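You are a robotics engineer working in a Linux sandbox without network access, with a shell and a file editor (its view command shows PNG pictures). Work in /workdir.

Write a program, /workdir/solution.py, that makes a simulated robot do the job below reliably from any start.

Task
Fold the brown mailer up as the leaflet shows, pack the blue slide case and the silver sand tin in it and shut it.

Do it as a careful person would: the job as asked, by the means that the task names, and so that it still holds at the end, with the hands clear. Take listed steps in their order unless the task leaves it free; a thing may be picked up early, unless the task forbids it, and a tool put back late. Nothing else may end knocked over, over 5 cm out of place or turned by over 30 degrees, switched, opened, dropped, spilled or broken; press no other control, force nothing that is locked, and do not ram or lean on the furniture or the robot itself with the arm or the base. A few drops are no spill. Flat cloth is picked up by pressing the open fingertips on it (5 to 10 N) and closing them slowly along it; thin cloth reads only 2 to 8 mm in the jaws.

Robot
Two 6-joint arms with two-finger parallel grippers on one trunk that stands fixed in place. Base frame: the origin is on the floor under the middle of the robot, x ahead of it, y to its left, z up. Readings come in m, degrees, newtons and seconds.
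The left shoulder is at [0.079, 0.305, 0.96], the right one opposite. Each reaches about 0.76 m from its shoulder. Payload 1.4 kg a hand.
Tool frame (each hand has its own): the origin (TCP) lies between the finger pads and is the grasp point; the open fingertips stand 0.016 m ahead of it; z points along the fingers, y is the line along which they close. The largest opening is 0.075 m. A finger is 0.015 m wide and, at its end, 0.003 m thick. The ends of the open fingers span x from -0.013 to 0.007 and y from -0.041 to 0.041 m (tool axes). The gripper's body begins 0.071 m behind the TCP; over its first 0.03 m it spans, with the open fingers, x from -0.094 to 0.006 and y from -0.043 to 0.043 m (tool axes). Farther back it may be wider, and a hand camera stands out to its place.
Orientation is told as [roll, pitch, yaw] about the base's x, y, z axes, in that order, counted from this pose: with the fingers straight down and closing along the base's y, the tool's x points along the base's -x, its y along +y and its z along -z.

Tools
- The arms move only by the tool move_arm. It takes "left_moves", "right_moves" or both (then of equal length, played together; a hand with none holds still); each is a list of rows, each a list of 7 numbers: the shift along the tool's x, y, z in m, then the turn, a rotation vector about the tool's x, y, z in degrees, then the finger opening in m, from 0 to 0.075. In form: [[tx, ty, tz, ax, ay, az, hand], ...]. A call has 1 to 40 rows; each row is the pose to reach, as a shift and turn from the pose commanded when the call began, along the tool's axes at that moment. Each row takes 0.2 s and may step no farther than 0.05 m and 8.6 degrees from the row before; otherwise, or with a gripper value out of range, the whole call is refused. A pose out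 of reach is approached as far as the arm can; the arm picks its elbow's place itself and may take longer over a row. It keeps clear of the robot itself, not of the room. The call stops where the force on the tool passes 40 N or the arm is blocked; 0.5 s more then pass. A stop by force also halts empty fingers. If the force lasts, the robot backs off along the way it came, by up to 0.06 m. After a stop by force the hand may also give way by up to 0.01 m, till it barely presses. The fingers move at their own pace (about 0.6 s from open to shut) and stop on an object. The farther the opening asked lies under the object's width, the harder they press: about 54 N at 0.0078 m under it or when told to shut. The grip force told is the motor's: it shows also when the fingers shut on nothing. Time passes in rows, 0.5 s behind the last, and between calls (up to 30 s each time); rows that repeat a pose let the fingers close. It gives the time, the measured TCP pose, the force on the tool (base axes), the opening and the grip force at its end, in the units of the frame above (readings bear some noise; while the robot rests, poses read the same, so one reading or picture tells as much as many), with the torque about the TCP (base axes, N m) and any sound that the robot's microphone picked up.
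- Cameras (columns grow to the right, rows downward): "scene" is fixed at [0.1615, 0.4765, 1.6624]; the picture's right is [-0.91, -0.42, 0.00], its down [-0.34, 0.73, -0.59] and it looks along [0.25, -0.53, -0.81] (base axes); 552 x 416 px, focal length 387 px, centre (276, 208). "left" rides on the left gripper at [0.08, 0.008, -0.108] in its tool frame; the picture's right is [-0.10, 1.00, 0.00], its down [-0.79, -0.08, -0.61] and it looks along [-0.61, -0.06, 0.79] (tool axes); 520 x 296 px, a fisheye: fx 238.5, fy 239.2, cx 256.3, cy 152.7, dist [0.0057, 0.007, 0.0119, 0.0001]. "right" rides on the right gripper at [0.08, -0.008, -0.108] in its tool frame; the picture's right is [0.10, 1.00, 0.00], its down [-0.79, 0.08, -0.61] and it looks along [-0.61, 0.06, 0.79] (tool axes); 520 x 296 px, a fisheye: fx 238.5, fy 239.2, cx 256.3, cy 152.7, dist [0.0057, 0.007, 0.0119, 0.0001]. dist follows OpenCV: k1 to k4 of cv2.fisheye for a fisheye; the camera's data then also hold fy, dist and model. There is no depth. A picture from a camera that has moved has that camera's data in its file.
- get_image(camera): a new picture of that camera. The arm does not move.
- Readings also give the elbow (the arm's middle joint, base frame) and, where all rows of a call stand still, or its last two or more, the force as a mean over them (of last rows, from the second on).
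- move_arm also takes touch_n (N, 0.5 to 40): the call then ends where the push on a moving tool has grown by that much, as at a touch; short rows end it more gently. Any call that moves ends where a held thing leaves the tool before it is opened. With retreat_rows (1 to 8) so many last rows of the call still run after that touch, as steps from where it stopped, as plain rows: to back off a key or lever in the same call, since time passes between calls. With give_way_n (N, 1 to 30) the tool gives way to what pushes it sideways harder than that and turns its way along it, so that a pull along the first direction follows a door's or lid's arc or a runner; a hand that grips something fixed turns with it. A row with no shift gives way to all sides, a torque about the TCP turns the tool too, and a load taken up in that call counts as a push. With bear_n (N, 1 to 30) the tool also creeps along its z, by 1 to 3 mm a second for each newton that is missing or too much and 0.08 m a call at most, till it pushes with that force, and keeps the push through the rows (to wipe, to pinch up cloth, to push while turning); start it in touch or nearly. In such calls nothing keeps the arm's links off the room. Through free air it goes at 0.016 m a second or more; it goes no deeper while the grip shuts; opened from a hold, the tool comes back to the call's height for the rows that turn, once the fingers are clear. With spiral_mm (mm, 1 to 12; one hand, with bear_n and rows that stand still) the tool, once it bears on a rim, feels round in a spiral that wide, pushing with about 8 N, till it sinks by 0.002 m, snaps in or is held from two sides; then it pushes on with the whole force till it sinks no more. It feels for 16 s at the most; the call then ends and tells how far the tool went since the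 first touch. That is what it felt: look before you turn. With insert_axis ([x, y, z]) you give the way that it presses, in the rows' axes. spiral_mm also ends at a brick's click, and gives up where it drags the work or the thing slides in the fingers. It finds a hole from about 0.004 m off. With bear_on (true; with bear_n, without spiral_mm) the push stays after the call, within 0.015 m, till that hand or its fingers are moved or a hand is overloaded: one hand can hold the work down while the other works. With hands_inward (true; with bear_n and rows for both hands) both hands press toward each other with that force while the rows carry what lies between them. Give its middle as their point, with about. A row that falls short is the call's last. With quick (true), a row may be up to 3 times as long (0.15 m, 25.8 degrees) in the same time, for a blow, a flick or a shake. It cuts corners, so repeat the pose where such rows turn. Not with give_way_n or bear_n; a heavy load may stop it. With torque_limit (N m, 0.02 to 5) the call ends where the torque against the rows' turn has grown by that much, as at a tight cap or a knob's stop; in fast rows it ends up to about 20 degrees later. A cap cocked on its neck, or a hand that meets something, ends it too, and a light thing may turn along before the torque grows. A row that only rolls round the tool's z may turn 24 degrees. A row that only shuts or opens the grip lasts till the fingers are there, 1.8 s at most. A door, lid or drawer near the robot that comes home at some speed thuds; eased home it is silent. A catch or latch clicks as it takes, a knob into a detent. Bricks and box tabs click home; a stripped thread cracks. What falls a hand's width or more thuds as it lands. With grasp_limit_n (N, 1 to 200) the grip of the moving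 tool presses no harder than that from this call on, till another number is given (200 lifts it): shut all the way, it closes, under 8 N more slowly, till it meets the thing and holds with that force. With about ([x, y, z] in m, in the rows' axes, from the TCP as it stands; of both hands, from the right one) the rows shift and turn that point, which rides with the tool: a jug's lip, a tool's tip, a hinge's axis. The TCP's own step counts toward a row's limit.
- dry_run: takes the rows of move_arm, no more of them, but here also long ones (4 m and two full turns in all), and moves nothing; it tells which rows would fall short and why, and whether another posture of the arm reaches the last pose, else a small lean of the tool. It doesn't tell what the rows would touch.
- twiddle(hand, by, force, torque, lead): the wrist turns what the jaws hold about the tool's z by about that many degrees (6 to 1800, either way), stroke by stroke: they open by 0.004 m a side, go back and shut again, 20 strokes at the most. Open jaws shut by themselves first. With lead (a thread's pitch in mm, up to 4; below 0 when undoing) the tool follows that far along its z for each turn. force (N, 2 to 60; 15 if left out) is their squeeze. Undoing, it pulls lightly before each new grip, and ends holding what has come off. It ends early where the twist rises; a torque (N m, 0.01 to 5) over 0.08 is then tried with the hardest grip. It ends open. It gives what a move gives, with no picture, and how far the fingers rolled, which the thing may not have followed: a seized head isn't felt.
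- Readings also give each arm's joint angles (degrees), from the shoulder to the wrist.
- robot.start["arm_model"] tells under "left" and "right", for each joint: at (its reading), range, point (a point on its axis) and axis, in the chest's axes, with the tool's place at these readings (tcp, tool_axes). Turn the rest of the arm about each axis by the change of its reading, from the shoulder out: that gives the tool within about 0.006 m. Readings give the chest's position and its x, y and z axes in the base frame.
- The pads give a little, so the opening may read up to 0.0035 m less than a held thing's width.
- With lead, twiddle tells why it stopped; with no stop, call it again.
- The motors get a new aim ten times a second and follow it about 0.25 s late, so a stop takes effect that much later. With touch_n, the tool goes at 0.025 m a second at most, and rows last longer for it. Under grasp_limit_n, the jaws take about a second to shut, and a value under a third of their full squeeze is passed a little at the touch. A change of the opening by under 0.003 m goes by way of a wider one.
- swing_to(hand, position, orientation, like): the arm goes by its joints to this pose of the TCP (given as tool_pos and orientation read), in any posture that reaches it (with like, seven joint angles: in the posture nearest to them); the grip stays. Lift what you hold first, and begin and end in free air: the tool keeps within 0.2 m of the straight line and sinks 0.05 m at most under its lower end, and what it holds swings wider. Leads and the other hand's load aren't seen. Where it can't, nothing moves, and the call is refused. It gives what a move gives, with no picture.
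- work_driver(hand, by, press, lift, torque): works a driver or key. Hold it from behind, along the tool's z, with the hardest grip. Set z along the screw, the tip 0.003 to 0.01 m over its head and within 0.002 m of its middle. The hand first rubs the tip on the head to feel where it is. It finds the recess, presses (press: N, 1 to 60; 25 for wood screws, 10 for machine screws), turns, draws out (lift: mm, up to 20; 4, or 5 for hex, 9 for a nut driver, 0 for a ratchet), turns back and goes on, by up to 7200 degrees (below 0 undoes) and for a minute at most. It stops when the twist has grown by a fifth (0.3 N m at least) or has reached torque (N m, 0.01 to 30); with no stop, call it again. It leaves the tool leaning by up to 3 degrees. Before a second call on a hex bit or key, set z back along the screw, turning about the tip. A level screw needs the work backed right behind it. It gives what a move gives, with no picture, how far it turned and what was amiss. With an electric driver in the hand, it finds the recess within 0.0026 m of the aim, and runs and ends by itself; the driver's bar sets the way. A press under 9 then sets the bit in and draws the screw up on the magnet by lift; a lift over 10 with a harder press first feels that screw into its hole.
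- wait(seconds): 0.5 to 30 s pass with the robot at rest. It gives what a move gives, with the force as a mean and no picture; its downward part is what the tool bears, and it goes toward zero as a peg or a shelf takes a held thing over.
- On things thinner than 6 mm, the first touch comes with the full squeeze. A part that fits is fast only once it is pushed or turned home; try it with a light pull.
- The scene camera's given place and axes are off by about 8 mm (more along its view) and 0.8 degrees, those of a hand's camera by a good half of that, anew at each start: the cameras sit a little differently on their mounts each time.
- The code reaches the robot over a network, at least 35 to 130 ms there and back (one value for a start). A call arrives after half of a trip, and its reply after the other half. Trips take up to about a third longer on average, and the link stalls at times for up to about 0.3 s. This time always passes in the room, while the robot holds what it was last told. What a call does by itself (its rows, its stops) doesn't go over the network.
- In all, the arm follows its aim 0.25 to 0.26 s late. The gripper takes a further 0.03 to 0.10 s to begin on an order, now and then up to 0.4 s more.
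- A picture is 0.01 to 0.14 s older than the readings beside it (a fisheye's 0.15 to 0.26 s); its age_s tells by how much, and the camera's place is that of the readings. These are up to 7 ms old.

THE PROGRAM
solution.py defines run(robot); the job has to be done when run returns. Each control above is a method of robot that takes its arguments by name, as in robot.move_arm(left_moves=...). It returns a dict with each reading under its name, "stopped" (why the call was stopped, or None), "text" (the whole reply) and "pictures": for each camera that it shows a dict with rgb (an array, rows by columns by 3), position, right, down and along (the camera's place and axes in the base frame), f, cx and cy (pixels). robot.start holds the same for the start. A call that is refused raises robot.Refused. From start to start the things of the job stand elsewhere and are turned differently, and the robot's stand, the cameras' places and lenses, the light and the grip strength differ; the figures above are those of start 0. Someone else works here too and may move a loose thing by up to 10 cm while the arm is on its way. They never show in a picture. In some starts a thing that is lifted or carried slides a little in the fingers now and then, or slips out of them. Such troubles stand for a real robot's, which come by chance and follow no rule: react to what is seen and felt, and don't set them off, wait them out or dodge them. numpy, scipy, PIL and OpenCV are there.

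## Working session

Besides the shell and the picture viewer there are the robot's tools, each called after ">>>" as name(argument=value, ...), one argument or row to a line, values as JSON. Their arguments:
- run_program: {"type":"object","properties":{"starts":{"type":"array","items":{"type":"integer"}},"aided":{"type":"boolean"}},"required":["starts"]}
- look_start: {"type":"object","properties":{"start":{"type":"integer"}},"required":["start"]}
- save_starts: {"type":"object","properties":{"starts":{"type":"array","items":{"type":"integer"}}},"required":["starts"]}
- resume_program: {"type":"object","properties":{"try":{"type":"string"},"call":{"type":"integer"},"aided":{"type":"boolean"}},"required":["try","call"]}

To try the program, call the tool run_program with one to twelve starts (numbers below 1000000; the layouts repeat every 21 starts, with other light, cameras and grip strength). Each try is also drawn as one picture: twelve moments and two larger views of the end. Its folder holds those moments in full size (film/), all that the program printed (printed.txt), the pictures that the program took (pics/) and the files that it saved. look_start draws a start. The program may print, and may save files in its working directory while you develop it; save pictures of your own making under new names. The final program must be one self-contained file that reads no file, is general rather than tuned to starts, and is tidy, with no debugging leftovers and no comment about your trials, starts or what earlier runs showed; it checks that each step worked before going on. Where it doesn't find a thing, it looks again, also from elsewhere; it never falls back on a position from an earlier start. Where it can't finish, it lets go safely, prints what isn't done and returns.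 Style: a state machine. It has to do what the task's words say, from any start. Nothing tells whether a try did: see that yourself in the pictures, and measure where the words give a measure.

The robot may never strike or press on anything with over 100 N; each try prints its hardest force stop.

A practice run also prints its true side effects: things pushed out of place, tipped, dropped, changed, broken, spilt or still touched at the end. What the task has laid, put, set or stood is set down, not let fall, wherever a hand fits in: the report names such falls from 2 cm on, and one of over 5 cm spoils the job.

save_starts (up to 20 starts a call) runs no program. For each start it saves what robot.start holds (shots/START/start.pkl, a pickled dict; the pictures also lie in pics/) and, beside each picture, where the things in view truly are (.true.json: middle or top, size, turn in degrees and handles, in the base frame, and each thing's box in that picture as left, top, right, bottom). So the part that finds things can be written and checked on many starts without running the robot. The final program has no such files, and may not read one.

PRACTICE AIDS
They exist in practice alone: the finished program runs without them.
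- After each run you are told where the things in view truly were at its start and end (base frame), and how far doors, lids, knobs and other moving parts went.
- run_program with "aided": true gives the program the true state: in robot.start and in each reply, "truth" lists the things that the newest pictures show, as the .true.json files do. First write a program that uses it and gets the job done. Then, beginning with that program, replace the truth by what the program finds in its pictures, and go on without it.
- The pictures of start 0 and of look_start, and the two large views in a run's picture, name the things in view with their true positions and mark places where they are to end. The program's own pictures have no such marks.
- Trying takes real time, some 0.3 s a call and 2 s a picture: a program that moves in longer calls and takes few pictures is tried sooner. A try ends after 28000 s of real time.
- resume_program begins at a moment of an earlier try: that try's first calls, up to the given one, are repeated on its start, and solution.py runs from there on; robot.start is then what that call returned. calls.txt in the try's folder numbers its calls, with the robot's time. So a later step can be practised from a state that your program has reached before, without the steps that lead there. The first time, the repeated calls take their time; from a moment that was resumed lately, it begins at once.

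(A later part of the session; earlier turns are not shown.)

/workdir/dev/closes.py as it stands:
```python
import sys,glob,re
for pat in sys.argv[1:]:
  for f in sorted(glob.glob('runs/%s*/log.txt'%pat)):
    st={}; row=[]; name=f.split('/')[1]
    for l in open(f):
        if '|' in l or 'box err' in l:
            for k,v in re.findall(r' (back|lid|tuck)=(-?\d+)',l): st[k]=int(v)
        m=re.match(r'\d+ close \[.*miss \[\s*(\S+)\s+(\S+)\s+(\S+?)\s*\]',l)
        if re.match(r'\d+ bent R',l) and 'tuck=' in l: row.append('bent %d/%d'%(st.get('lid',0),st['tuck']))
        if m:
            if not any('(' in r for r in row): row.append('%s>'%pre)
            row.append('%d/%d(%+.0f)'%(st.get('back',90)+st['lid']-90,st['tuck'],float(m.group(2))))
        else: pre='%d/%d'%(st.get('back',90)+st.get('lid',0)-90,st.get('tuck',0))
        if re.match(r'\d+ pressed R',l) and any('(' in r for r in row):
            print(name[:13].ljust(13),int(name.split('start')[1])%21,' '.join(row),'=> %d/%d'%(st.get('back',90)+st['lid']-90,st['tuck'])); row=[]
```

>>> run_program(
  starts=[36,78,120,31,49,84,38,29],
  aided=true,
)

```text
start 36: the program ran to its end; ended at 835 s after 376 calls; force stops 0; side effects: none; picture: runs/068_start36/film.png
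truly, at the start (base frame, m): brown mailer middle [0.476, -0.042, 0.741], turned -110.0 degrees; blue slide case middle [0.642, 0.194, 0.749], turned -19.0 degrees; brown mailer inside top [0.48, -0.043, 0.743], turned -110.0 degrees; silver sand tin middle [0.537, -0.364, 0.749], turned -145.0 degrees; brown mailer right inner wall middle [0.411, -0.219, 0.741], turned to 0.0 degrees (shut 90.0, open 0.0); brown mailer left front ear middle [0.435, 0.089, 0.741], turned to -0.0 degrees (shut 90.0, open 0.0)
truly, at the end (base frame, m): brown mailer middle [0.412, -0.009, 0.741], turned -93.0 degrees; brown mailer right wall top middle [0.408, -0.094, 0.805], turned to 87.3 degrees (shut 90.0, open 0.0); brown mailer right outer wall middle [0.408, -0.098, 0.773], turned to 89.6 degrees (shut 90.0, open 0.0); brown mailer left wall top middle [0.417, 0.076, 0.805], turned to 86.0 degrees (shut 90.0, open 0.0); brown mailer right inner wall middle [0.409, -0.09, 0.774], turned to 92.1 degrees (shut 90.0, open 0.0); brown mailer right lid wing middle [0.409, -0.084, 0.781], turned to 94.5 degrees (shut 90.0, open 0.0); brown mailer left outer wall middle [0.417, 0.079, 0.773], turned to 89.6 degrees (shut 90.0, open 0.0); brown mailer left inner wall middle [0.416, 0.072, 0.774], turned to 93.3 degrees (shut 90.0, open 0.0)
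truly, parts that move: brown mailer right inner wall turns from 90 (shut) to 0 (open) degrees: 0 at the start, 0 to 109.7 on the way, 92.1 at the end; brown mailer left front ear turns from 90 (shut) to 0 (open) degrees: -0 at the start, -46 to 158.3 on the way, 89.5 at the end; brown mailer right wall top turns from 90 (shut) to 0 (open) degrees: 0 at the start, 0 to 92 on the way, 87.3 at the end; brown mailer right outer wall turns from 90 (shut) to 0 (open) degrees: -0 at the start, -0.2 to 90.4 on the way, 89.6 at the end; brown mailer right front ear turns from 90 (shut) to 0 (open) degrees: -0 at the start, -46 to 156.4 on the way, 89.5 at the end; brown mailer right back ear turns from 90 (shut) to 0 (open) degrees: 0 at the start, -4.2 to 155.5 on the way, 89.5 at the end; brown mailer right lid wing turns from 90 (shut) to 0 (open) degrees: 0 at the start, 0 to 172 on the way, 94.5 at the end; brown mailer left inner wall turns from 90 (shut) to 0 (open) degrees: 0 at the start, 0 to 111 on the way, 93.3 at the end
END 376 True {('lay_out',): 2, ('bend_tuck',): 2}

start 78: the program ran to its end; ended at 839 s after 377 calls; force stops 0; side effects: none; picture: runs/068_start78/film.png
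truly, at the start (base frame, m): brown mailer middle [0.476, -0.042, 0.741], turned -110.0 degrees; blue slide case middle [0.642, 0.194, 0.749], turned -19.0 degrees; brown mailer inside top [0.48, -0.043, 0.743], turned -110.0 degrees; silver sand tin middle [0.537, -0.364, 0.749], turned -145.0 degrees; brown mailer right inner wall middle [0.411, -0.219, 0.741], turned to 0.0 degrees (shut 90.0, open 0.0); brown mailer right wall top middle [0.423, -0.187, 0.741], turned to 0.0 degrees (shut 90.0, open 0.0)
truly, at the end (base frame, m): brown mailer middle [0.413, -0.006, 0.741], turned -93.0 degrees; brown mailer right wall top middle [0.409, -0.091, 0.805], turned to 89.4 degrees (shut 90.0, open 0.0); brown mailer left wall top middle [0.418, 0.079, 0.805], turned to 88.4 degrees (shut 90.0, open 0.0); brown mailer right outer wall middle [0.409, -0.095, 0.773], turned to 89.6 degrees (shut 90.0, open 0.0); brown mailer right inner wall middle [0.409, -0.088, 0.774], turned to 89.9 degrees (shut 90.0, open 0.0); brown mailer left outer wall middle [0.418, 0.082, 0.773], turned to 89.6 degrees (shut 90.0, open 0.0); brown mailer left inner wall middle [0.417, 0.075, 0.774], turned to 90.9 degrees (shut 90.0, open 0.0); brown mailer left lid wing middle [0.419, 0.069, 0.779], turned to 93.0 degrees (shut 90.0, open 0.0)
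truly, parts that move: brown mailer right inner wall turns from 90 (shut) to 0 (open) degrees: 0 at the start, 0 to 105.3 on the way, 89.9 at the end; brown mailer right wall top turns from 90 (shut) to 0 (open) degrees: 0 at the start, 0 to 99.1 on the way, 89.4 at the end; brown mailer right outer wall turns from 90 (shut) to 0 (open) degrees: -0 at the start, -1.2 to 90.4 on the way, 89.6 at the end; brown mailer right front ear turns from 90 (shut) to 0 (open) degrees: -0 at the start, -40.9 to 156.5 on the way, 89.5 at the end; brown mailer right back ear turns from 90 (shut) to 0 (open) degrees: 0 at the start, -4 to 153.9 on the way, 89.5 at the end; brown mailer right lid wing turns from 90 (shut) to 0 (open) degrees: 0 at the start, 0 to 171.9 on the way, 94.2 at the end; brown mailer left front ear turns from 90 (shut) to 0 (open) degrees: -0 at the start, -40.9 to 156.3 on the way, 89.5 at the end; brown mailer left inner wall turns from 90 (shut) to 0 (open) degrees: 0 at the start, 0 to 103.4 on the way, 90.9 at the end
END 377 True {('lay_out',): 2, ('bend_tuck',): 2}

start 120: the program ran to its end; ended at 778 s after 364 calls; force stops 0; side effects: none; picture: runs/068_start120/film.png
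truly, at the start (base frame, m): brown mailer middle [0.476, -0.042, 0.741], turned -110.0 degrees; blue slide case middle [0.642, 0.194, 0.749], turned -19.0 degrees; brown mailer inside top [0.48, -0.043, 0.743], turned -110.0 degrees; silver sand tin middle [0.537, -0.364, 0.749], turned -145.0 degrees; brown mailer right inner wall middle [0.411, -0.219, 0.741], turned to 0.0 degrees (shut 90.0, open 0.0); brown mailer right wall top middle [0.423, -0.187, 0.741], turned to 0.0 degrees (shut 90.0, open 0.0)
truly, at the end (base frame, m): brown mailer middle [0.418, -0.011, 0.741], turned -92.0 degrees; brown mailer right wall top middle [0.415, -0.096, 0.805], turned to 89.2 degrees (shut 90.0, open 0.0); brown mailer right outer wall middle [0.415, -0.1, 0.773], turned to 89.6 degrees (shut 90.0, open 0.0); brown mailer left wall top middle [0.422, 0.074, 0.805], turned to 88.1 degrees (shut 90.0, open 0.0); brown mailer right inner wall middle [0.415, -0.092, 0.774], turned to 90.1 degrees (shut 90.0, open 0.0); brown mailer right lid wing middle [0.417, -0.086, 0.779], turned to 94.3 degrees (shut 90.0, open 0.0); brown mailer left outer wall middle [0.422, 0.077, 0.773], turned to 89.6 degrees (shut 90.0, open 0.0); brown mailer left inner wall middle [0.422, 0.07, 0.774], turned to 91.2 degrees (shut 90.0, open 0.0)
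truly, parts that move: brown mailer right inner wall turns from 90 (shut) to 0 (open) degrees: 0 at the start, 0 to 108.7 on the way, 90.1 at the end; brown mailer right wall top turns from 90 (shut) to 0 (open) degrees: 0 at the start, 0 to 99 on the way, 89.2 at the end; brown mailer left front ear turns from 90 (shut) to 0 (open) degrees: -0 at the start, -39.8 to 155.4 on the way, 89.5 at the end; brown mailer left inner wall turns from 90 (shut) to 0 (open) degrees: 0 at the start, 0 to 103.9 on the way, 91.2 at the end; brown mailer left wall top turns from 90 (shut) to 0 (open) degrees: 0 at the start, -0.2 to 90.9 on the way, 88.1 at the end; brown mailer right outer wall turns from 90 (shut) to 0 (open) degrees: -0 at the start, -0.4 to 90.4 on the way, 89.6 at the end; brown mailer right front ear turns from 90 (shut) to 0 (open) degrees: -0 at the start, -39.8 to 157.1 on the way, 89.5 at the end; brown mailer right back ear turns from 90 (shut) to 0 (open) degrees: 0 at the start, -3.6 to 154.7 on the way, 89.5 at the end
END 364 True {('lay_out',): 3}

start 31: the program ran to its end; ended at 1079 s after 457 calls; force stops 0; side effects: none; picture: runs/068_start31/film.png
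truly, at the start (base frame, m): brown mailer middle [0.354, -0.154, 0.741], turned -75.0 degrees; blue slide case middle [0.545, 0.114, 0.749], turned -104.0 degrees; brown mailer inside top [0.358, -0.153, 0.743], turned -75.0 degrees; silver sand tin middle [0.569, -0.321, 0.749], turned -105.0 degrees; brown mailer right front ear middle [0.302, -0.281, 0.741], turned to -0.0 degrees (shut 90.0, open 0.0); brown mailer front wall middle [0.272, -0.177, 0.741], turned to 0.0 degrees (shut 90.0, open 0.0); brown mailer right outer wall middle [0.386, -0.27, 0.741], turned to -0.0 degrees (shut 90.0, open 0.0); brown mailer right wall top middle [0.395, -0.303, 0.741], turned to 0.0 degrees (shut 90.0, open 0.0); brown mailer right inner wall middle [0.404, -0.336, 0.741], turned to 0.0 degrees (shut 90.0, open 0.0); brown mailer right back ear middle [0.464, -0.236, 0.741], turned to 0.0 degrees (shut 90.0, open 0.0); brown mailer back wall middle [0.437, -0.131, 0.741], turned to -0.0 degrees (shut 90.0, open 0.0); brown mailer left front ear middle [0.244, -0.071, 0.741], turned to -0.0 degrees (shut 90.0, open 0.0); brown mailer left outer wall middle [0.322, -0.038, 0.741], turned to -0.0 degrees (shut 90.0, open 0.0); brown mailer right lid wing middle [0.544, -0.205, 0.741], turned to 0.0 degrees (shut 90.0, open 0.0); brown mailer left wall top middle [0.313, -0.005, 0.741], turned to 0.0 degrees (shut 90.0, open 0.0); brown mailer left back ear middle [0.406, -0.027, 0.741], turned to 0.0 degrees (shut 90.0, open 0.0)
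truly, at the end (base frame, m): brown mailer middle [0.415, -0.014, 0.741], turned -81.0 degrees; blue slide case middle [0.414, 0.015, 0.752], turned 9.0 degrees; brown mailer inside top [0.419, -0.013, 0.743], turned -81.0 degrees; silver sand tin middle [0.433, -0.042, 0.752], turned 15.0 degrees; brown mailer right front ear middle [0.397, -0.102, 0.772], turned to 89.5 degrees (shut 90.0, open 0.0); brown mailer right wall top middle [0.428, -0.098, 0.805], turned to 87.0 degrees (shut 90.0, open 0.0); brown mailer right outer wall middle [0.428, -0.101, 0.773], turned to 89.5 degrees (shut 90.0, open 0.0); brown mailer right lid wing middle [0.473, -0.089, 0.859], turned to 74.9 degrees (shut 90.0, open 0.0); brown mailer left wall top middle [0.402, 0.071, 0.805], turned to 85.1 degrees (shut 90.0, open 0.0); brown mailer right inner wall middle [0.427, -0.094, 0.774], turned to 92.3 degrees (shut 90.0, open 0.0); brown mailer left lid wing middle [0.449, 0.067, 0.859], turned to 94.7 degrees (shut 90.0, open 0.0); brown mailer left outer wall middle [0.402, 0.074, 0.773], turned to 89.5 degrees (shut 90.0, open 0.0); brown mailer left inner wall middle [0.403, 0.067, 0.774], turned to 94.3 degrees (shut 90.0, open 0.0); brown mailer right back ear middle [0.461, -0.093, 0.774], turned to 89.4 degrees (shut 90.0, open 0.0); brown mailer left back ear middle [0.435, 0.076, 0.774], turned to 89.4 degrees (shut 90.0, open 0.0); brown mailer front wall middle [0.361, -0.022, 0.773], turned to 89.1 degrees (shut 90.0, open 0.0)
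truly, parts that move: brown mailer right front ear turns from 90 (shut) to 0 (open) degrees: -0 at the start, -37.6 to 158 on the way, 89.5 at the end; brown mailer front wall turns from 90 (shut) to 0 (open) degrees: 0 at the start, 0 to 150.7 on the way, 89.1 at the end; brown mailer right outer wall turns from 90 (shut) to 0 (open) degrees: -0 at the start, -0 to 90.4 on the way, 89.5 at the end; brown mailer right wall top turns from 90 (shut) to 0 (open) degrees: 0 at the start, -0.3 to 99.2 on the way, 87 at the end; brown mailer right inner wall turns from 90 (shut) to 0 (open) degrees: 0 at the start, 0 to 110.5 on the way, 92.3 at the end; brown mailer right back ear turns from 90 (shut) to 0 (open) degrees: 0 at the start, -4.5 to 157.4 on the way, 89.4 at the end; brown mailer back wall turns from 90 (shut) to 0 (open) degrees: -0 at the start, -0.1 to 137.8 on the way, 83.6 at the end; brown mailer left front ear turns from 90 (shut) to 0 (open) degrees: -0 at the start, -37.6 to 158.1 on the way, 89.5 at the end
END 457 False {('lay_out',): 2, ('bend_tuck',): 2, ('close',): 3, ('recover',): 2}

start 49: the program ran to its end; ended at 847 s after 398 calls; force stops 1, the hardest at 40 N; side effects: none; picture: runs/068_start49/film.png
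truly, at the start (base frame, m): brown mailer middle [0.545, 0.044, 0.741], turned 104.0 degrees; blue slide case middle [0.374, 0.221, 0.749], turned -115.0 degrees; brown mailer inside top [0.541, 0.043, 0.743], turned 104.0 degrees; silver sand tin middle [0.523, -0.263, 0.749], turned 55.0 degrees; brown mailer tuck flap middle [0.303, -0.018, 0.741], turned to -0.0 degrees (shut 90.0, open 0.0); brown mailer left lid wing middle [0.405, -0.095, 0.741], turned to 0.0 degrees (shut 90.0, open 0.0); brown mailer right lid wing middle [0.356, 0.099, 0.741], turned to 0.0 degrees (shut 90.0, open 0.0); brown mailer right back ear middle [0.436, 0.129, 0.741], turned to 0.0 degrees (shut 90.0, open 0.0); brown mailer lid middle [0.38, 0.002, 0.741], turned to -0.0 degrees (shut 90.0, open 0.0); brown mailer right inner wall middle [0.498, 0.227, 0.741], turned to 0.0 degrees (shut 90.0, open 0.0); brown mailer right wall top middle [0.506, 0.194, 0.741], turned to 0.0 degrees (shut 90.0, open 0.0); brown mailer right outer wall middle [0.515, 0.16, 0.741], turned to -0.0 degrees (shut 90.0, open 0.0); brown mailer left back ear middle [0.49, -0.082, 0.741], turned to 0.0 degrees (shut 90.0, open 0.0); brown mailer back wall middle [0.462, 0.023, 0.741], turned to -0.0 degrees (shut 90.0, open 0.0); brown mailer right front ear middle [0.599, 0.17, 0.741], turned to -0.0 degrees (shut 90.0, open 0.0); brown mailer left outer wall middle [0.574, -0.072, 0.741], turned to -0.0 degrees (shut 90.0, open 0.0)
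truly, at the end (base frame, m): brown mailer left wall top middle [0.392, 0.095, 0.805], turned to 87.0 degrees (shut 90.0, open 0.0); brown mailer left outer wall middle [0.392, 0.099, 0.773], turned to 89.6 degrees (shut 90.0, open 0.0); brown mailer left inner wall middle [0.392, 0.092, 0.774], turned to 92.4 degrees (shut 90.0, open 0.0); brown mailer right wall top middle [0.397, -0.075, 0.805], turned to 86.0 degrees (shut 90.0, open 0.0); brown mailer right outer wall middle [0.397, -0.078, 0.773], turned to 89.6 degrees (shut 90.0, open 0.0); brown mailer right inner wall middle [0.397, -0.071, 0.774], turned to 93.3 degrees (shut 90.0, open 0.0); brown mailer right lid wing middle [0.399, -0.065, 0.779], turned to 93.8 degrees (shut 90.0, open 0.0); brown mailer lid middle [0.396, 0.01, 0.802], turned to 92.1 degrees (shut 90.0, open 0.0); brown mailer front wall middle [0.341, 0.009, 0.773], turned to 89.9 degrees (shut 90.0, open 0.0)
truly, parts that move: brown mailer tuck flap turns from 90 (shut) to 0 (open) degrees: -0 at the start, -0.1 to 124.8 on the way, 87.4 at the end; brown mailer left lid wing turns from 90 (shut) to 0 (open) degrees: 0 at the start, -7 to 168.5 on the way, 92.5 at the end; brown mailer right lid wing turns from 90 (shut) to 0 (open) degrees: 0 at the start, 0 to 172 on the way, 93.8 at the end; brown mailer right back ear turns from 90 (shut) to 0 (open) degrees: 0 at the start, -3.8 to 154.1 on the way, 89.5 at the end; brown mailer lid turns from 90 (shut) to 0 (open) degrees: -0 at the start, -27.7 to 92.2 on the way, 92.1 at the end; brown mailer right inner wall turns from 90 (shut) to 0 (open) degrees: 0 at the start, 0 to 111 on the way, 93.3 at the end; brown mailer right wall top turns from 90 (shut) to 0 (open) degrees: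 0 at the start, -0.2 to 99 on the way, 86 at the end; brown mailer right outer wall turns from 90 (shut) to 0 (open) degrees: -0 at the start, -0.1 to 90.4 on the way, 89.6 at the end
END 398 True {('lay_out',): 3}

start 84: the program ran to its end; ended at 840 s after 390 calls; force stops 0; side effects: none; picture: runs/068_start84/film.png
truly, at the start (base frame, m): brown mailer middle [0.432, -0.198, 0.741], turned -131.0 degrees; blue slide case middle [0.522, 0.141, 0.749], turned 14.0 degrees; brown mailer inside top [0.435, -0.2, 0.743], turned -131.0 degrees; silver sand tin middle [0.467, -0.516, 0.749], turned -34.0 degrees; brown mailer right inner wall middle [0.307, -0.34, 0.741], turned to 0.0 degrees (shut 90.0, open 0.0); brown mailer right wall top middle [0.33, -0.314, 0.741], turned to 0.0 degrees (shut 90.0, open 0.0); brown mailer right back ear middle [0.423, -0.335, 0.741], turned to 0.0 degrees (shut 90.0, open 0.0); brown mailer right outer wall middle [0.353, -0.288, 0.741], turned to -0.0 degrees (shut 90.0, open 0.0); brown mailer right lid wing middle [0.493, -0.385, 0.741], turned to 0.0 degrees (shut 90.0, open 0.0)
truly, at the end (base frame, m): brown mailer middle [0.384, -0.001, 0.741], turned -90.0 degrees; brown mailer left wall top middle [0.385, 0.084, 0.805], turned to 87.1 degrees (shut 90.0, open 0.0); brown mailer right wall top middle [0.384, -0.087, 0.805], turned to 89.6 degrees (shut 90.0, open 0.0); brown mailer left front ear middle [0.352, 0.084, 0.774], turned to 89.4 degrees (shut 90.0, open 0.0); brown mailer right front ear middle [0.351, -0.086, 0.774], turned to 89.4 degrees (shut 90.0, open 0.0); brown mailer left outer wall middle [0.385, 0.087, 0.773], turned to 89.6 degrees (shut 90.0,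 open 0.0); brown mailer right outer wall middle [0.384, -0.09, 0.773], turned to 89.6 degrees (shut 90.0, open 0.0); brown mailer left inner wall middle [0.385, 0.08, 0.774], turned to 92.3 degrees (shut 90.0, open 0.0); brown mailer right inner wall middle [0.384, -0.083, 0.774], turned to 89.7 degrees (shut 90.0, open 0.0); brown mailer lid middle [0.385, -0.001, 0.802], turned to 91.4 degrees (shut 90.0, open 0.0); brown mailer front wall middle [0.328, -0.001, 0.773], turned to 85.0 degrees (shut 90.0, open 0.0); brown mailer tuck flap middle [0.333, -0.001, 0.772], turned to 88.0 degrees (shut 90.0, open 0.0)
truly, parts that move: brown mailer right inner wall turns from 90 (shut) to 0 (open) degrees: 0 at the start, 0 to 111.5 on the way, 89.7 at the end; brown mailer right wall top turns from 90 (shut) to 0 (open) degrees: 0 at the start, 0 to 98.6 on the way, 89.6 at the end; brown mailer right back ear turns from 90 (shut) to 0 (open) degrees: 0 at the start, -4.2 to 160.1 on the way, 89.5 at the end; brown mailer right outer wall turns from 90 (shut) to 0 (open) degrees: -0 at the start, -0 to 90.4 on the way, 89.6 at the end; brown mailer right lid wing turns from 90 (shut) to 0 (open) degrees: 0 at the start, 0 to 170.1 on the way, 92.8 at the end; brown mailer right front ear turns from 90 (shut) to 0 (open) degrees: -0 at the start, -30.1 to 155.8 on the way, 89.4 at the end; brown mailer back wall turns from 90 (shut) to 0 (open) degrees: -0 at the start, -0.3 to 137.6 on the way, 91.1 at the end; brown mailer lid turns from 90 (shut) to 0 (open) degrees: -0 at the start, -26.8 to 91.5 on the way, 91.4 at the end
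END 390 True {('lay_out',): 2, ('pack', 'silver sand tin'): 2}

start 38: the program ran to its end; ended at 795 s after 389 calls; force stops 0; side effects: none; picture: runs/068_start38/film.png
truly, at the start (base frame, m): brown mailer middle [0.326, -0.114, 0.741], turned -89.0 degrees; blue slide case middle [0.473, 0.083, 0.749], turned -24.0 degrees; brown mailer inside top [0.33, -0.114, 0.743], turned -89.0 degrees; silver sand tin middle [0.276, -0.43, 0.749], turned 175.0 degrees; brown mailer right wall top middle [0.33, -0.269, 0.741], turned to 0.0 degrees (shut 90.0, open 0.0); brown mailer right inner wall middle [0.33, -0.303, 0.741], turned to 0.0 degrees (shut 90.0, open 0.0); brown mailer right outer wall middle [0.329, -0.234, 0.741], turned to -0.0 degrees (shut 90.0, open 0.0); brown mailer right front ear middle [0.245, -0.224, 0.741], turned to -0.0 degrees (shut 90.0, open 0.0); brown mailer right back ear middle [0.413, -0.221, 0.741], turned to 0.0 degrees (shut 90.0, open 0.0); brown mailer front wall middle [0.241, -0.116, 0.741], turned to 0.0 degrees (shut 90.0, open 0.0); brown mailer back wall middle [0.412, -0.112, 0.741], turned to -0.0 degrees (shut 90.0, open 0.0); brown mailer right lid wing middle [0.498, -0.21, 0.741], turned to 0.0 degrees (shut 90.0, open 0.0); brown mailer lid middle [0.496, -0.11, 0.741], turned to -0.0 degrees (shut 90.0, open 0.0); brown mailer left inner wall middle [0.322, 0.075, 0.741], turned to 0.0 degrees (shut 90.0, open 0.0); brown mailer left front ear middle [0.24, -0.007, 0.741], turned to -0.0 degrees (shut 90.0, open 0.0); brown mailer left outer wall middle [0.324, 0.006, 0.741], turned to -0.0 degrees (shut 90.0, open 0.0)
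truly, at the end (base frame, m): brown mailer middle [0.401, -0.01, 0.741], turned -90.0 degrees; brown mailer right wall top middle [0.402, -0.096, 0.805], turned to 89.3 degrees (shut 90.0, open 0.0); brown mailer right outer wall middle [0.402, -0.099, 0.773], turned to 89.6 degrees (shut 90.0, open 0.0); brown mailer right inner wall middle [0.402, -0.092, 0.774], turned to 90.0 degrees (shut 90.0, open 0.0); brown mailer left wall top middle [0.401, 0.075, 0.805], turned to 84.4 degrees (shut 90.0, open 0.0); brown mailer left outer wall middle [0.401, 0.078, 0.773], turned to 89.6 degrees (shut 90.0, open 0.0); brown mailer left inner wall middle [0.401, 0.071, 0.774], turned to 94.9 degrees (shut 90.0, open 0.0); brown mailer left lid wing middle [0.402, 0.066, 0.779], turned to 92.7 degrees (shut 90.0, open 0.0); brown mailer front wall middle [0.347, -0.011, 0.773], turned to 89.2 degrees (shut 90.0, open 0.0); brown mailer lid middle [0.402, -0.01, 0.802], turned to 91.4 degrees (shut 90.0, open 0.0)
truly, parts that move: brown mailer right wall top turns from 90 (shut) to 0 (open) degrees: 0 at the start, -0.5 to 98.1 on the way, 89.3 at the end; brown mailer right inner wall turns from 90 (shut) to 0 (open) degrees: 0 at the start, 0 to 111.6 on the way, 90 at the end; brown mailer right outer wall turns from 90 (shut) to 0 (open) degrees: -0 at the start, -0 to 90.4 on the way, 89.6 at the end; brown mailer right front ear turns from 90 (shut) to 0 (open) degrees: -0 at the start, -54 to 156.9 on the way, 89.5 at the end; brown mailer right back ear turns from 90 (shut) to 0 (open) degrees: 0 at the start, -2.8 to 154.6 on the way, 89.5 at the end; brown mailer front wall turns from 90 (shut) to 0 (open) degrees: 0 at the start, 0 to 155.2 on the way, 89.2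 at the end; brown mailer back wall turns from 90 (shut) to 0 (open) degrees: -0 at the start, -0.1 to 136.6 on the way, 91.1 at the end; brown mailer right lid wing turns from 90 (shut) to 0 (open) degrees: 0 at the start, 0 to 171.4 on the way, 93.5 at the end
END 389 True {('lay_out',): 3}

start 29: the program ran to its end; ended at 817 s after 385 calls; force stops 0; side effects: none; picture: runs/068_start29/film.png
truly, at the start (base frame, m): brown mailer middle [0.459, 0.057, 0.741], turned -83.0 degrees; blue slide case middle [0.689, 0.284, 0.749], turned 109.0 degrees; brown mailer inside top [0.463, 0.058, 0.743], turned -83.0 degrees; silver sand tin middle [0.735, -0.081, 0.749], turned 153.0 degrees; brown mailer left front ear middle [0.363, 0.156, 0.741], turned to -0.0 degrees (shut 90.0, open 0.0); brown mailer left wall top middle [0.441, 0.211, 0.741], turned to 0.0 degrees (shut 90.0, open 0.0); brown mailer left inner wall middle [0.437, 0.245, 0.741], turned to 0.0 degrees (shut 90.0, open 0.0); brown mailer left outer wall middle [0.445, 0.176, 0.741], turned to -0.0 degrees (shut 90.0, open 0.0); brown mailer front wall middle [0.374, 0.048, 0.741], turned to 0.0 degrees (shut 90.0, open 0.0); brown mailer left back ear middle [0.53, 0.175, 0.741], turned to 0.0 degrees (shut 90.0, open 0.0); brown mailer back wall middle [0.544, 0.067, 0.741], turned to -0.0 degrees (shut 90.0, open 0.0); brown mailer right front ear middle [0.388, -0.06, 0.741], turned to -0.0 degrees (shut 90.0, open 0.0); brown mailer left lid wing middle [0.616, 0.176, 0.741], turned to 0.0 degrees (shut 90.0, open 0.0); brown mailer right outer wall middle [0.473, -0.062, 0.741], turned to -0.0 degrees (shut 90.0, open 0.0); brown mailer lid middle [0.627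, 0.077, 0.741], turned to -0.0 degrees (shut 90.0, open 0.0); brown mailer right back ear middle [0.555, -0.041, 0.741], turned to 0.0 degrees (shut 90.0, open 0.0)
truly, at the end (base frame, m): brown mailer middle [0.415, -0.004, 0.741], turned -92.0 degrees; brown mailer right wall top middle [0.413, -0.089, 0.804], turned to 91.9 degrees (shut 90.0, open 0.0); brown mailer right outer wall middle [0.413, -0.092, 0.773], turned to 89.6 degrees (shut 90.0, open 0.0); brown mailer right inner wall middle [0.413, -0.085, 0.773], turned to 87.5 degrees (shut 90.0, open 0.0); brown mailer left wall top middle [0.417, 0.081, 0.804], turned to 90.7 degrees (shut 90.0, open 0.0); brown mailer left outer wall middle [0.417, 0.085, 0.773], turned to 89.6 degrees (shut 90.0, open 0.0); brown mailer left inner wall middle [0.417, 0.077, 0.773], turned to 88.6 degrees (shut 90.0, open 0.0); brown mailer left lid wing middle [0.42, 0.072, 0.779], turned to 93.1 degrees (shut 90.0, open 0.0); brown mailer front wall middle [0.361, -0.003, 0.773], turned to 89.6 degrees (shut 90.0, open 0.0); brown mailer lid middle [0.417, -0.004, 0.802], turned to 92.9 degrees (shut 90.0, open 0.0); brown mailer tuck flap middle [0.364, -0.003, 0.772], turned to 86.5 degrees (shut 90.0, open 0.0)
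truly, parts that move: brown mailer left front ear turns from 90 (shut) to 0 (open) degrees: -0 at the start, -31.9 to 157.6 on the way, 89.8 at the end; brown mailer left wall top turns from 90 (shut) to 0 (open) degrees: 0 at the start, -0.2 to 93.4 on the way, 90.7 at the end; brown mailer left inner wall turns from 90 (shut) to 0 (open) degrees: 0 at the start, 0 to 107.6 on the way, 88.6 at the end; brown mailer left outer wall turns from 90 (shut) to 0 (open) degrees: -0 at the start, -3.4 to 90.4 on the way, 89.6 at the end; brown mailer front wall turns from 90 (shut) to 0 (open) degrees: 0 at the start, 0 to 149.4 on the way, 89.6 at the end; brown mailer left back ear turns from 90 (shut) to 0 (open) degrees: 0 at the start, -4.4 to 144.4 on the way, 90.2 at the end; brown mailer back wall turns from 90 (shut) to 0 (open) degrees: -0 at the start, -0.1 to 137.7 on the way, 89.6 at the end; brown mailer right front ear turns from 90 (shut) to 0 (open) degrees: -0 at the start, -31.9 to 158.8 on the way, 89.5 at the end
END 385 True {('lay_out',): 2}
```

```bash
cd /workdir; python3 dev/closes.py 068 | cut -c1-200; grep -E "TROUBLE|SOUND.*(reach|stopped)|end lean" runs/068_start*/log.txt | cut -c6-220
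```

```text
068_start120  15 bent -28/114 -14/60> 25/81(-1) 31/103(+1) 34/118(+4) 40/123(+2) 47/126(+2) 53/126(+1) 60/126(+3) => 91/88
068_start29   8 bent -30/116 -15/61> 29/73(-4) 36/95(+1) 41/109(+1) 43/120(+3) 47/122(+4) 54/122(+2) 61/122(+1) => 91/86
068_start31   10 bent -28/114 -14/60> 0/136(-2) -5/136(+2) -8/122(+4) -8/76(+2) -8/76(+0) -8/76(+0) -8/76(+0) => -8/76
068_start31   10 -8/64> -1/136(-2) -4/138(+2) -7/124(+3) -7/81(+2) -7/81(+1) -7/81(+1) -7/81(+1) => -7/81
068_start31   10 -7/67> -2/135(-2) -4/135(+1) -7/124(+4) -9/99(+3) -9/80(-0) -9/80(-0) -9/80(+1) => -9/80
068_start36   15 bent -28/114 -14/60> 21/89(+2) 27/110(+2) 30/124(+5) 35/130(+5) 41/132(+5) 49/128(+3) 58/128(-0) => 92/88
068_start38   17 bent -26/113 -13/59> 22/86(+1) 29/108(+3) 38/111(-1) 44/119(-1) 47/124(+3) 53/124(+2) 61/124(+2) => 91/88
068_start49   7 bent -28/114 -15/60> 26/76(-2) 35/97(+0) 39/109(+0) 42/122(+5) 47/125(+4) 54/125(+3) 61/125(+2) => 92/87
068_start78   15 bent -25/111 -13/59> 21/90(+3) 34/103(-2) 39/110(-1) 43/122(+1) 43/124(+5) 49/131(+8) 59/124(+2) => 93/88
068_start84   0 bent -27/113 -14/60> 24/87(+0) 32/101(-1) 38/112(+1) 41/126(+4) 46/128(+4) 53/128(+4) 60/126(+2) => 92/88
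068_start120/log.txt:364 end lean 88 {'back': (89, 91.2), 'lid': (89, 91.3), 'tuck': (88, 88.3)} | box err -5 7 -0.7 
068_start29/log.txt:385 end lean 89 {'back': (89, 89.6), 'lid': (90, 92.9), 'tuck': (88, 86.5)} | box err -0 -1 0.1 
068_start31/log.txt:372 TROUBLE the lid is not in sight | box err -11 -15 -8.2 w+=75
068_start31/log.txt:410 end lean -10 {'back': (85, 83.6), 'lid': (-6, -1.8), 'tuck': (15, 67.0)} | box err -3 -1 0.0 
068_start31/log.txt:414 TROUBLE the right arm does not reach [ 57.  71. 254.] | box err -3 -1 0.1 
068_start31/log.txt:457 end lean -10 {'back': (85, 83.6), 'lid': (-5, -1.6), 'tuck': (62, 66.9)} | box err -4 -1 -0.1 
068_start36/log.txt:310 TROUBLE the right arm does not reach [ 57.  71. 255.] | box err -4 6 0.8 
068_start36/log.txt:   SOUND 359 ['stopped in row 2 (right hand): the held thing left the tool; the commanded pose is now the measured one']
068_start36/log.txt:376 end lean 89 {'back': (88, 90.9), 'lid': (90, 89.4), 'tuck': (88, 90.1)} | box err -6 5 0.6 
068_start38/log.txt:389 end lean 89 {'back': (90, 91.1), 'lid': (89, 91.4), 'tuck': (88, 88.2)} | box err -3 3 0.4 
068_start49/log.txt:   SOUND 77 ['stopped in row 3 (left hand): the force on the tool passed its limit at 40 N (the readings are from after the stop); the commanded']
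068_start49/log.txt:77 TROUBLE the robot stopped: stopped in row 3 (left hand): the force on the tool passed its limit at 40 N (the readings are from after the stop); the commanded pose is now the measured one | box
068_start49/log.txt:398 end lean 88 {'back': (89, 90.4), 'lid': (89, 92.1), 'tuck': (88, 87.4)} | box err 12 4 -1.4 
068_start78/log.txt:310 TROUBLE the right arm does not reach [ 57.  69. 254.] | box err -8 9 0.9 
068_start78/log.txt:   SOUND 358 ['stopped in row 1 (right hand): the held thing left the tool; the commanded pose is now the measured one']
068_start78/log.txt:   SOUND 361 ['stopped in row 2 (right hand): the held thing left the tool; the commanded pose is now the measured one']
068_start78/log.txt:377 end lean 89 {'back': (88, 90.8), 'lid': (91, 91.6), 'tuck': (88, 88.0)} | box err -8 6 2.8 
068_start84/log.txt:   SOUND 247 ['stopped in row 12 (right hand): the held thing left the tool; the commanded pose is now the measured one']
068_start84/log.txt:247 TROUBLE the robot stopped: stopped in row 12 (right hand): the held thing left the tool; the commanded pose is now the measured one | box err 2 14 -0.1 
068_start84/log.txt:390 end lean 89 {'back': (88, 91.1), 'lid': (91, 91.4), 'tuck': (88, 88.0)} | box err 2 13 -0.5 
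```

```bash
cd /workdir; sed -n '/CHECKPOINT.*bend_tuck/,$p' runs/068_start31/log.txt | cut -c1-200 | head -48; ls runs/068_start31/pics | grep -E "^(3[5-9]|4).*png" | tr '\n' ' '; for s in 36 78; do sed -n '/CHECKPOINT.*close/,$p' runs/068_start$s/log.txt | cut -c1-200 | head -17; done
```

```text
CHECKPOINT 321bend_tuck call 321 t=704 cpu=80 wall=1511
323 look left 0.84 box err -3 -1 0.7 
326 holding L[-88.4 -46.1  62.2] F[ -1.7   0.1 -11.2] w0.2 | box err -3 -1 0.7 
328 look right 0.78 box err -3 -1 0.7 
330 pinched R[ 20.6  74.2 195.1] F[-0.2  0.   0.1] w2.4 | box err -3 -1 0.7 
331 bent R[ 18.9  96.1 154.7] F[ 1.  -0.5  0.4] w2.1 | box err -2 -4 -0.3 lid=-28 tuck=114
335 look right 0.73 box err -5 -2 -0.2 lid=-8(-0~1) tuck=60(-1~1)
CHECKPOINT 340close call 340 t=750 cpu=81 wall=1604
342 look left 0.87 box err -4 -3 -0.2 
346 holding L[-89.5 -48.3  60.3] F[ -1.8  -0.1 -14.7] w0.2 | box err -3 -3 -0.2 
348 look right 0.82 box err -3 -3 -0.2 
350 close [28. 78.] miss [-5.2 -1.5  4. ] shift [ 0.   1.  -2.8] R[-45.2   2.1 144.3] F[ 1.   0.3 -1.8] w49.2 | box err -3 -3 -0.2 lid=6 tuck=136
351 close [36. 92.] miss [-1.4  2.  -3.2] shift [ 0.  -0.4 -0.5] R[-41.4  -1.6 123.5] F[ 0.9  0.6 -0.2] w46.6 | box err -3 -3 -0.2 lid=1
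352 close [ 42. 104.] miss [ 0.8  3.5 -0.8] shift [ 0.  -2.8  0. ] R[-39.2  -3.9 116.6] F[ 0.3  0.6 -0.4] w42.5 | box err -3 -3 -0.2 lid=-2 tuck=122
353 close [ 47. 112.] miss [2.4 2.4 0.2] shift [ 0.  -4.4 -0.2] R[-37.6  -7.3 110.4] F[-0.2  0.5 -0.7] w38.4 | box err -3 -3 -0.2 tuck=76
354 close [ 54. 114.] miss [ 3.8  0.2 -0.7] shift [ 0.  -4.6  0.4] R[-36.2 -14.  100.3] F[-0.1  0.3  0.2] w38.4 | box err -3 -3 -0.2 
355 close [ 61. 114.] miss [2.6 0.3 1.9] shift [ 0.  -4.8 -1. ] R[-37.4 -17.9  93.5] F[-0.4  0.9 -0.9] w38.4 | box err -3 -3 -0.2 
356 close [ 68. 112.] miss [1.9 0.5 1.9] shift [ 0.  -5.2 -2.3] R[-38.1 -21.1  83.6] F[-0.6  1.2 -1. ] w38.4 | box err -4 -3 -0.2 
358 pressed R[-35.5 -43.5  64.9] F[-0.6 -0.3 -1.3] w56.2 L[-81.7 -48.   68.1] F[  0.    0.4 -15.3] w0.2 | box err -4 -3 -0.2 
372 TROUBLE the lid is not in sight | box err -11 -15 -8.2 w+=75
close: the lid is not in sight
CHECKPOINT 380close call 380 t=862 cpu=97 wall=1817
382 look left 0.76 box err -4 -0 0.5 tuck=64(-1~2)
384 holding L[-91.6 -47.6  60.2] F[  0.1   0.2 -15.9] w0.3 | box err -4 -0 0.5 
386 look right 0.75 box err -4 0 0.5 w+=75(+17~1)
388 close [28. 78.] miss [-1.2 -1.8  3.3] shift [ 0.   1.3 -2.3] R[-41.2  -1.4 143.9] F[-0.5  0.1 -2.2] w49.4 | box err -4 0 0.5 lid=5 tuck=136
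389 close [36. 92.] miss [-0.4  2.  -3. ] shift [ 0.  -0.1 -0.2] R[-40.4  -4.8 124. ] F[ 0.5  0.5 -0.3] w46.5 | box err -4 0 0.5 lid=2 tuck=138
390 close [ 42. 104.] miss [ 0.7  2.8 -1.1] shift [ 0.  -2.1  0.6] R[-39.3  -7.7 116.5] F[0.6 0.4 0.1] w42.6 | box err -4 0 0.5 lid=-1 tuck=124
391 close [ 47. 112.] miss [ 1.9  2.  -0.5] shift [ 0.  -3.5  0.9] R[-38.1 -10.9 109.9] F[ 0.5 -0.1  0.8] w39.6 | box err -4 0 0.5 tuck=81
392 close [ 54. 114.] miss [1.8 1.3 2. ] shift [ 0.  -4.4 -0.5] R[-38.2 -16.2 103.3] F[-0.1  0.3 -0.3] w38.3 | box err -4 0 0.5 
393 close [ 61. 114.] miss [2.  0.7 1.3] shift [ 0.  -4.9 -1.4] R[-38.  -20.7  93.2] F[-0.3  0.5 -0.1] w38.3 | box err -4 0 0.5 
394 close [ 68. 112.] miss [2.4 0.7 1.7] shift [ 0.  -5.4 -2.6] R[-37.6 -24.   83.7] F[-0.7  1.2 -1.2] w38.3 | box err -4 0 0.5 
396 pressed R[-36.6 -46.3  64.6] F[-0.3 -0.  -0.2] w56.4 L[-83.  -49.4  67.8] F[ -0.    0.3 -15.4] w0.3 | box err -4 0 0.5 
410 end lean -10 {'back': (85, 83.6), 'lid': (-6, -1.8), 'tuck': (15, 67.0)} | box err -3 -1 0.0 
CHECKPOINT 410bend_tuck call 410 t=949 cpu=103 wall=1964
412 look left 0.83 box err -3 -1 0.1 tuck=67(-52~8)
414 holding L[-89.3 -45.   62.5] F[ -0.8   0.3 -11.7] w0.0 | box err -3 -1 0.1 
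414 TROUBLE the right arm does not reach [ 57.  71. 254.] | box err -3 -1 0.1 
bend_tuck: the right arm does not reach [ 57.  71. 254.]
CHECKPOINT 426close call 426 t=998 cpu=106 wall=2022
428 look left 0.80 box err -4 -2 0.5 
431 holding L[-90.6 -46.5  61. ] F[ -0.9   0.4 -15.3] w0.0 | box err -4 -2 0.5 
433 look right 0.93 box err -4 -2 0.6 w+=75(+17~1)
435 close [28. 78.] miss [-1.4 -1.7  3.3] shift [ 0.   1.2 -2.3] R[-41.4   1.  143.7] F[-0.2  0.2 -1.8] w49.7 | box err -4 -2 0.6 lid=4 tuck=135
436 close [36. 92.] miss [-0.1  0.8 -2.3] shift [ 0.   0.7 -0.7] R[-40.1  -3.7 124.6] F[ 0.1  0.6 -0.8] w47.6 | box err -4 -2 0.6 lid=2
437 close [ 42. 104.] miss [ 1.2  3.7 -1.7] shift [ 0.  -1.9  0.5] R[-38.8  -4.5 115.7] F[0.4 0.3 0.2] w42.3 | box err -4 -2 0.6 lid=-1 tuck=124
438 close [ 47. 112.] miss [ 1.2  2.9 -0.1] shift [ 0.  -3.9  0.5] R[-38.8  -7.7 110.2] F[0.7 0.1 1.2] w38.5 | box err -4 -2 0.6 lid=-3 tuck=99
439 close [ 54. 114.] miss [ 2.  -0.1  0.8] shift [ 0.  -3.8 -0.1] R[-38.  -15.3 102. ] F[0.1 0.3 0. ] w38.5 | box err -4 -2 0.6 tuck=80
350_left.png 364_left.png 365_right.png 367_left.png 372_right.png 380_right.png 387_left.png 393_right.png 413_left.png 417_right.png 421_left.png 425_right.png 430_left.png 434_right.png 453_left.png 457_right.png 461_left.png 470_left.png 474_right.png 478_left.png 483_right.png CHECKPOINT 344close call 344 t=753 cpu=60 wall=1568
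346 look left 0.81 box err -5 5 -0.9 
348 holding L[-89.1 -47.6  62.3] F[ -0.2   0.1 -16.3] w0.2 | box err -5 5 -0.9 
350 look right 0.19 box err -5 5 -0.9 
351 look left 0.46 box err -5 5 -0.9 
353 close [28. 78.] miss [-4.1  1.8  4.2] shift [ 0.  -1.2 -2.9] R[-44.1   5.4 144.5] F[ 0.1 -0.8 -2.5] w50.1 | box err -5 5 -0.9 back=90 lid=21 tuck=89
354 close [36. 92.] miss [-3.6  2.1 -1.8] shift [ 0.  -2.7 -1.7] R[-43.6  -1.5 125. ] F[ 1.1  0.2 -0.5] w49.8 | box err -5 5 -0.9 lid=27 tuck=110
355 close [ 42. 104.] miss [-3.8  5.   1.7] shift [ 0.  -6.2 -2.9] R[-43.8  -2.2 119. ] F[ 1.  -0.3 -0.8] w40.8 | box err -6 5 -0.9 lid=30 tuck=124
356 close [ 47. 112.] miss [-3.6  4.9  2.1] shift [ 0.  -9.6 -4.3] R[-43.6  -4.7 112.2] F[ 1.5 -1.1  0.6] w37.2 | box err -6 5 -0.9 lid=35 tuck=130
357 close [ 54. 114.] miss [-3.2  4.8  4.7] shift [  0.  -10.   -7.6] R[-43.2  -9.4 105.8] F[ 1.5 -1.9  0.2] w36.1 | box err -6 6 -0.9 lid=41 tuck=132
358 close [ 61. 114.] miss [-3.   2.9  2.9] shift [  0.  -10.   -9.6] R[-43.  -15.2  94.4] F[ 0.9 -1.4 -0.4] w41.1 | box err -6 6 0.1 lid=49 tuck=128
   SOUND 359 ['stopped in row 2 (right hand): the held thing left the tool; the commanded pose is now the measured one']
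360 close [ 68. 112.] miss [-2.  -0.3  3.6] shift [  0.   -9.8 -10. ] R[-42.  -21.8  85.4] F[-4.6  5.7 -9.2] w39.7 | box err -7 8 1.1 lid=58
362 pressed R[-40.6 -41.7  66.3] F[-1.8 -1.1 -6.7] w55.7 L[-81.1 -50.6  67.3] F[ -1.7   0.1 -14.6] w0.2 | box err -7 7 1.1 lid=92 tuck=88 w-=92
376 end lean 89 {'back': (88, 90.9), 'lid': (90, 89.4), 'tuck': (88, 90.1)} | box err -6 5 0.6 
CHECKPOINT 376done call 376 t=835 cpu=68 wall=1739
The mailer is folded up, packed and shut.
CHECKPOINT 342close call 342 t=754 cpu=60 wall=1488
344 look left 0.83 box err -8 8 -0.2 
349 holding L[-89.6 -46.7  61.6] F[ -0.8   0.2 -15.5] w0.3 | box err -9 8 -0.2 
351 look right 0.85 box err -9 7 -0.2 
353 close [28. 78.] miss [-2.3  3.1  3.3] shift [ 0.  -2.1 -2.3] R[-42.3   6.3 143.6] F[-0.2 -0.7 -2.4] w50.0 | box err -9 7 -0.2 back=91 lid=20 tuck=90
354 close [36. 92.] miss [-2.1 -1.9 -2.1] shift [ 0.  -0.8 -0.8] R[-42.1  -5.8 124.6] F[ 1.1  1.1 -0.5] w47.0 | box err -9 7 -0.2 lid=33 tuck=103
355 close [ 42. 104.] miss [-1.  -1.2  1. ] shift [ 0.   0.  -1.5] R[-41.   -8.9 118.4] F[-0.3  1.9 -2.5] w42.0 | box err -9 7 -0.2 lid=38 tuck=110
356 close [ 47. 112.] miss [-1.7  1.2  0.9] shift [ 0.  -0.8 -2.1] R[-41.7  -8.9 111.1] F[-0.2  1.8 -2.4] w37.2 | box err -9 7 -0.2 lid=42 tuck=122
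357 close [ 54. 114.] miss [-1.6  5.2  3.2] shift [ 0.  -4.4 -4.4] R[-41.6  -9.4 104.3] F[-0.3  1.3 -2.8] w41.7 | box err -9 7 -0.2 tuck=124
   SOUND 358 ['stopped in row 1 (right hand): the held thing left the tool; the commanded pose is now the measured one']
359 close [ 61. 114.] miss [-3.8  7.8  7.4] shift [ 0.  -9.9 -9.6] R[-43.8 -10.8  99.1] F[-0.3  0.5 -2.9] w36.0 | box err -8 6 0.8 lid=48 tuck=131
360 close [ 68. 112.] miss [-3.8  2.2  3.2] shift [  0. -10. -10.] R[-43.8 -19.7  85. ] F[-0.  -0.3 -2.1] w41.8 | box err -8 7 0.8 lid=58 tuck=124
   SOUND 361 ['stopped in row 2 (right hand): the held thing left the tool; the commanded pose is now the measured one']
363 pressed R[-40.4 -42.9  65.9] F[-1.9 -1.3 -6.4] w55.3 L[-80.5 -51.4  68.9] F[ -2.1   0.8 -14.3] w0.3 | box err -8 4 2.8 lid=92 tuck=88
377 end lean 89 {'back': (88, 90.8), 'lid': (91, 91.6), 'tuck': (88, 88.0)} | box err -8 6 2.8 
CHECKPOINT 377done call 377 t=839 cpu=68 wall=1652
The mailer is folded up, packed and shut.
```

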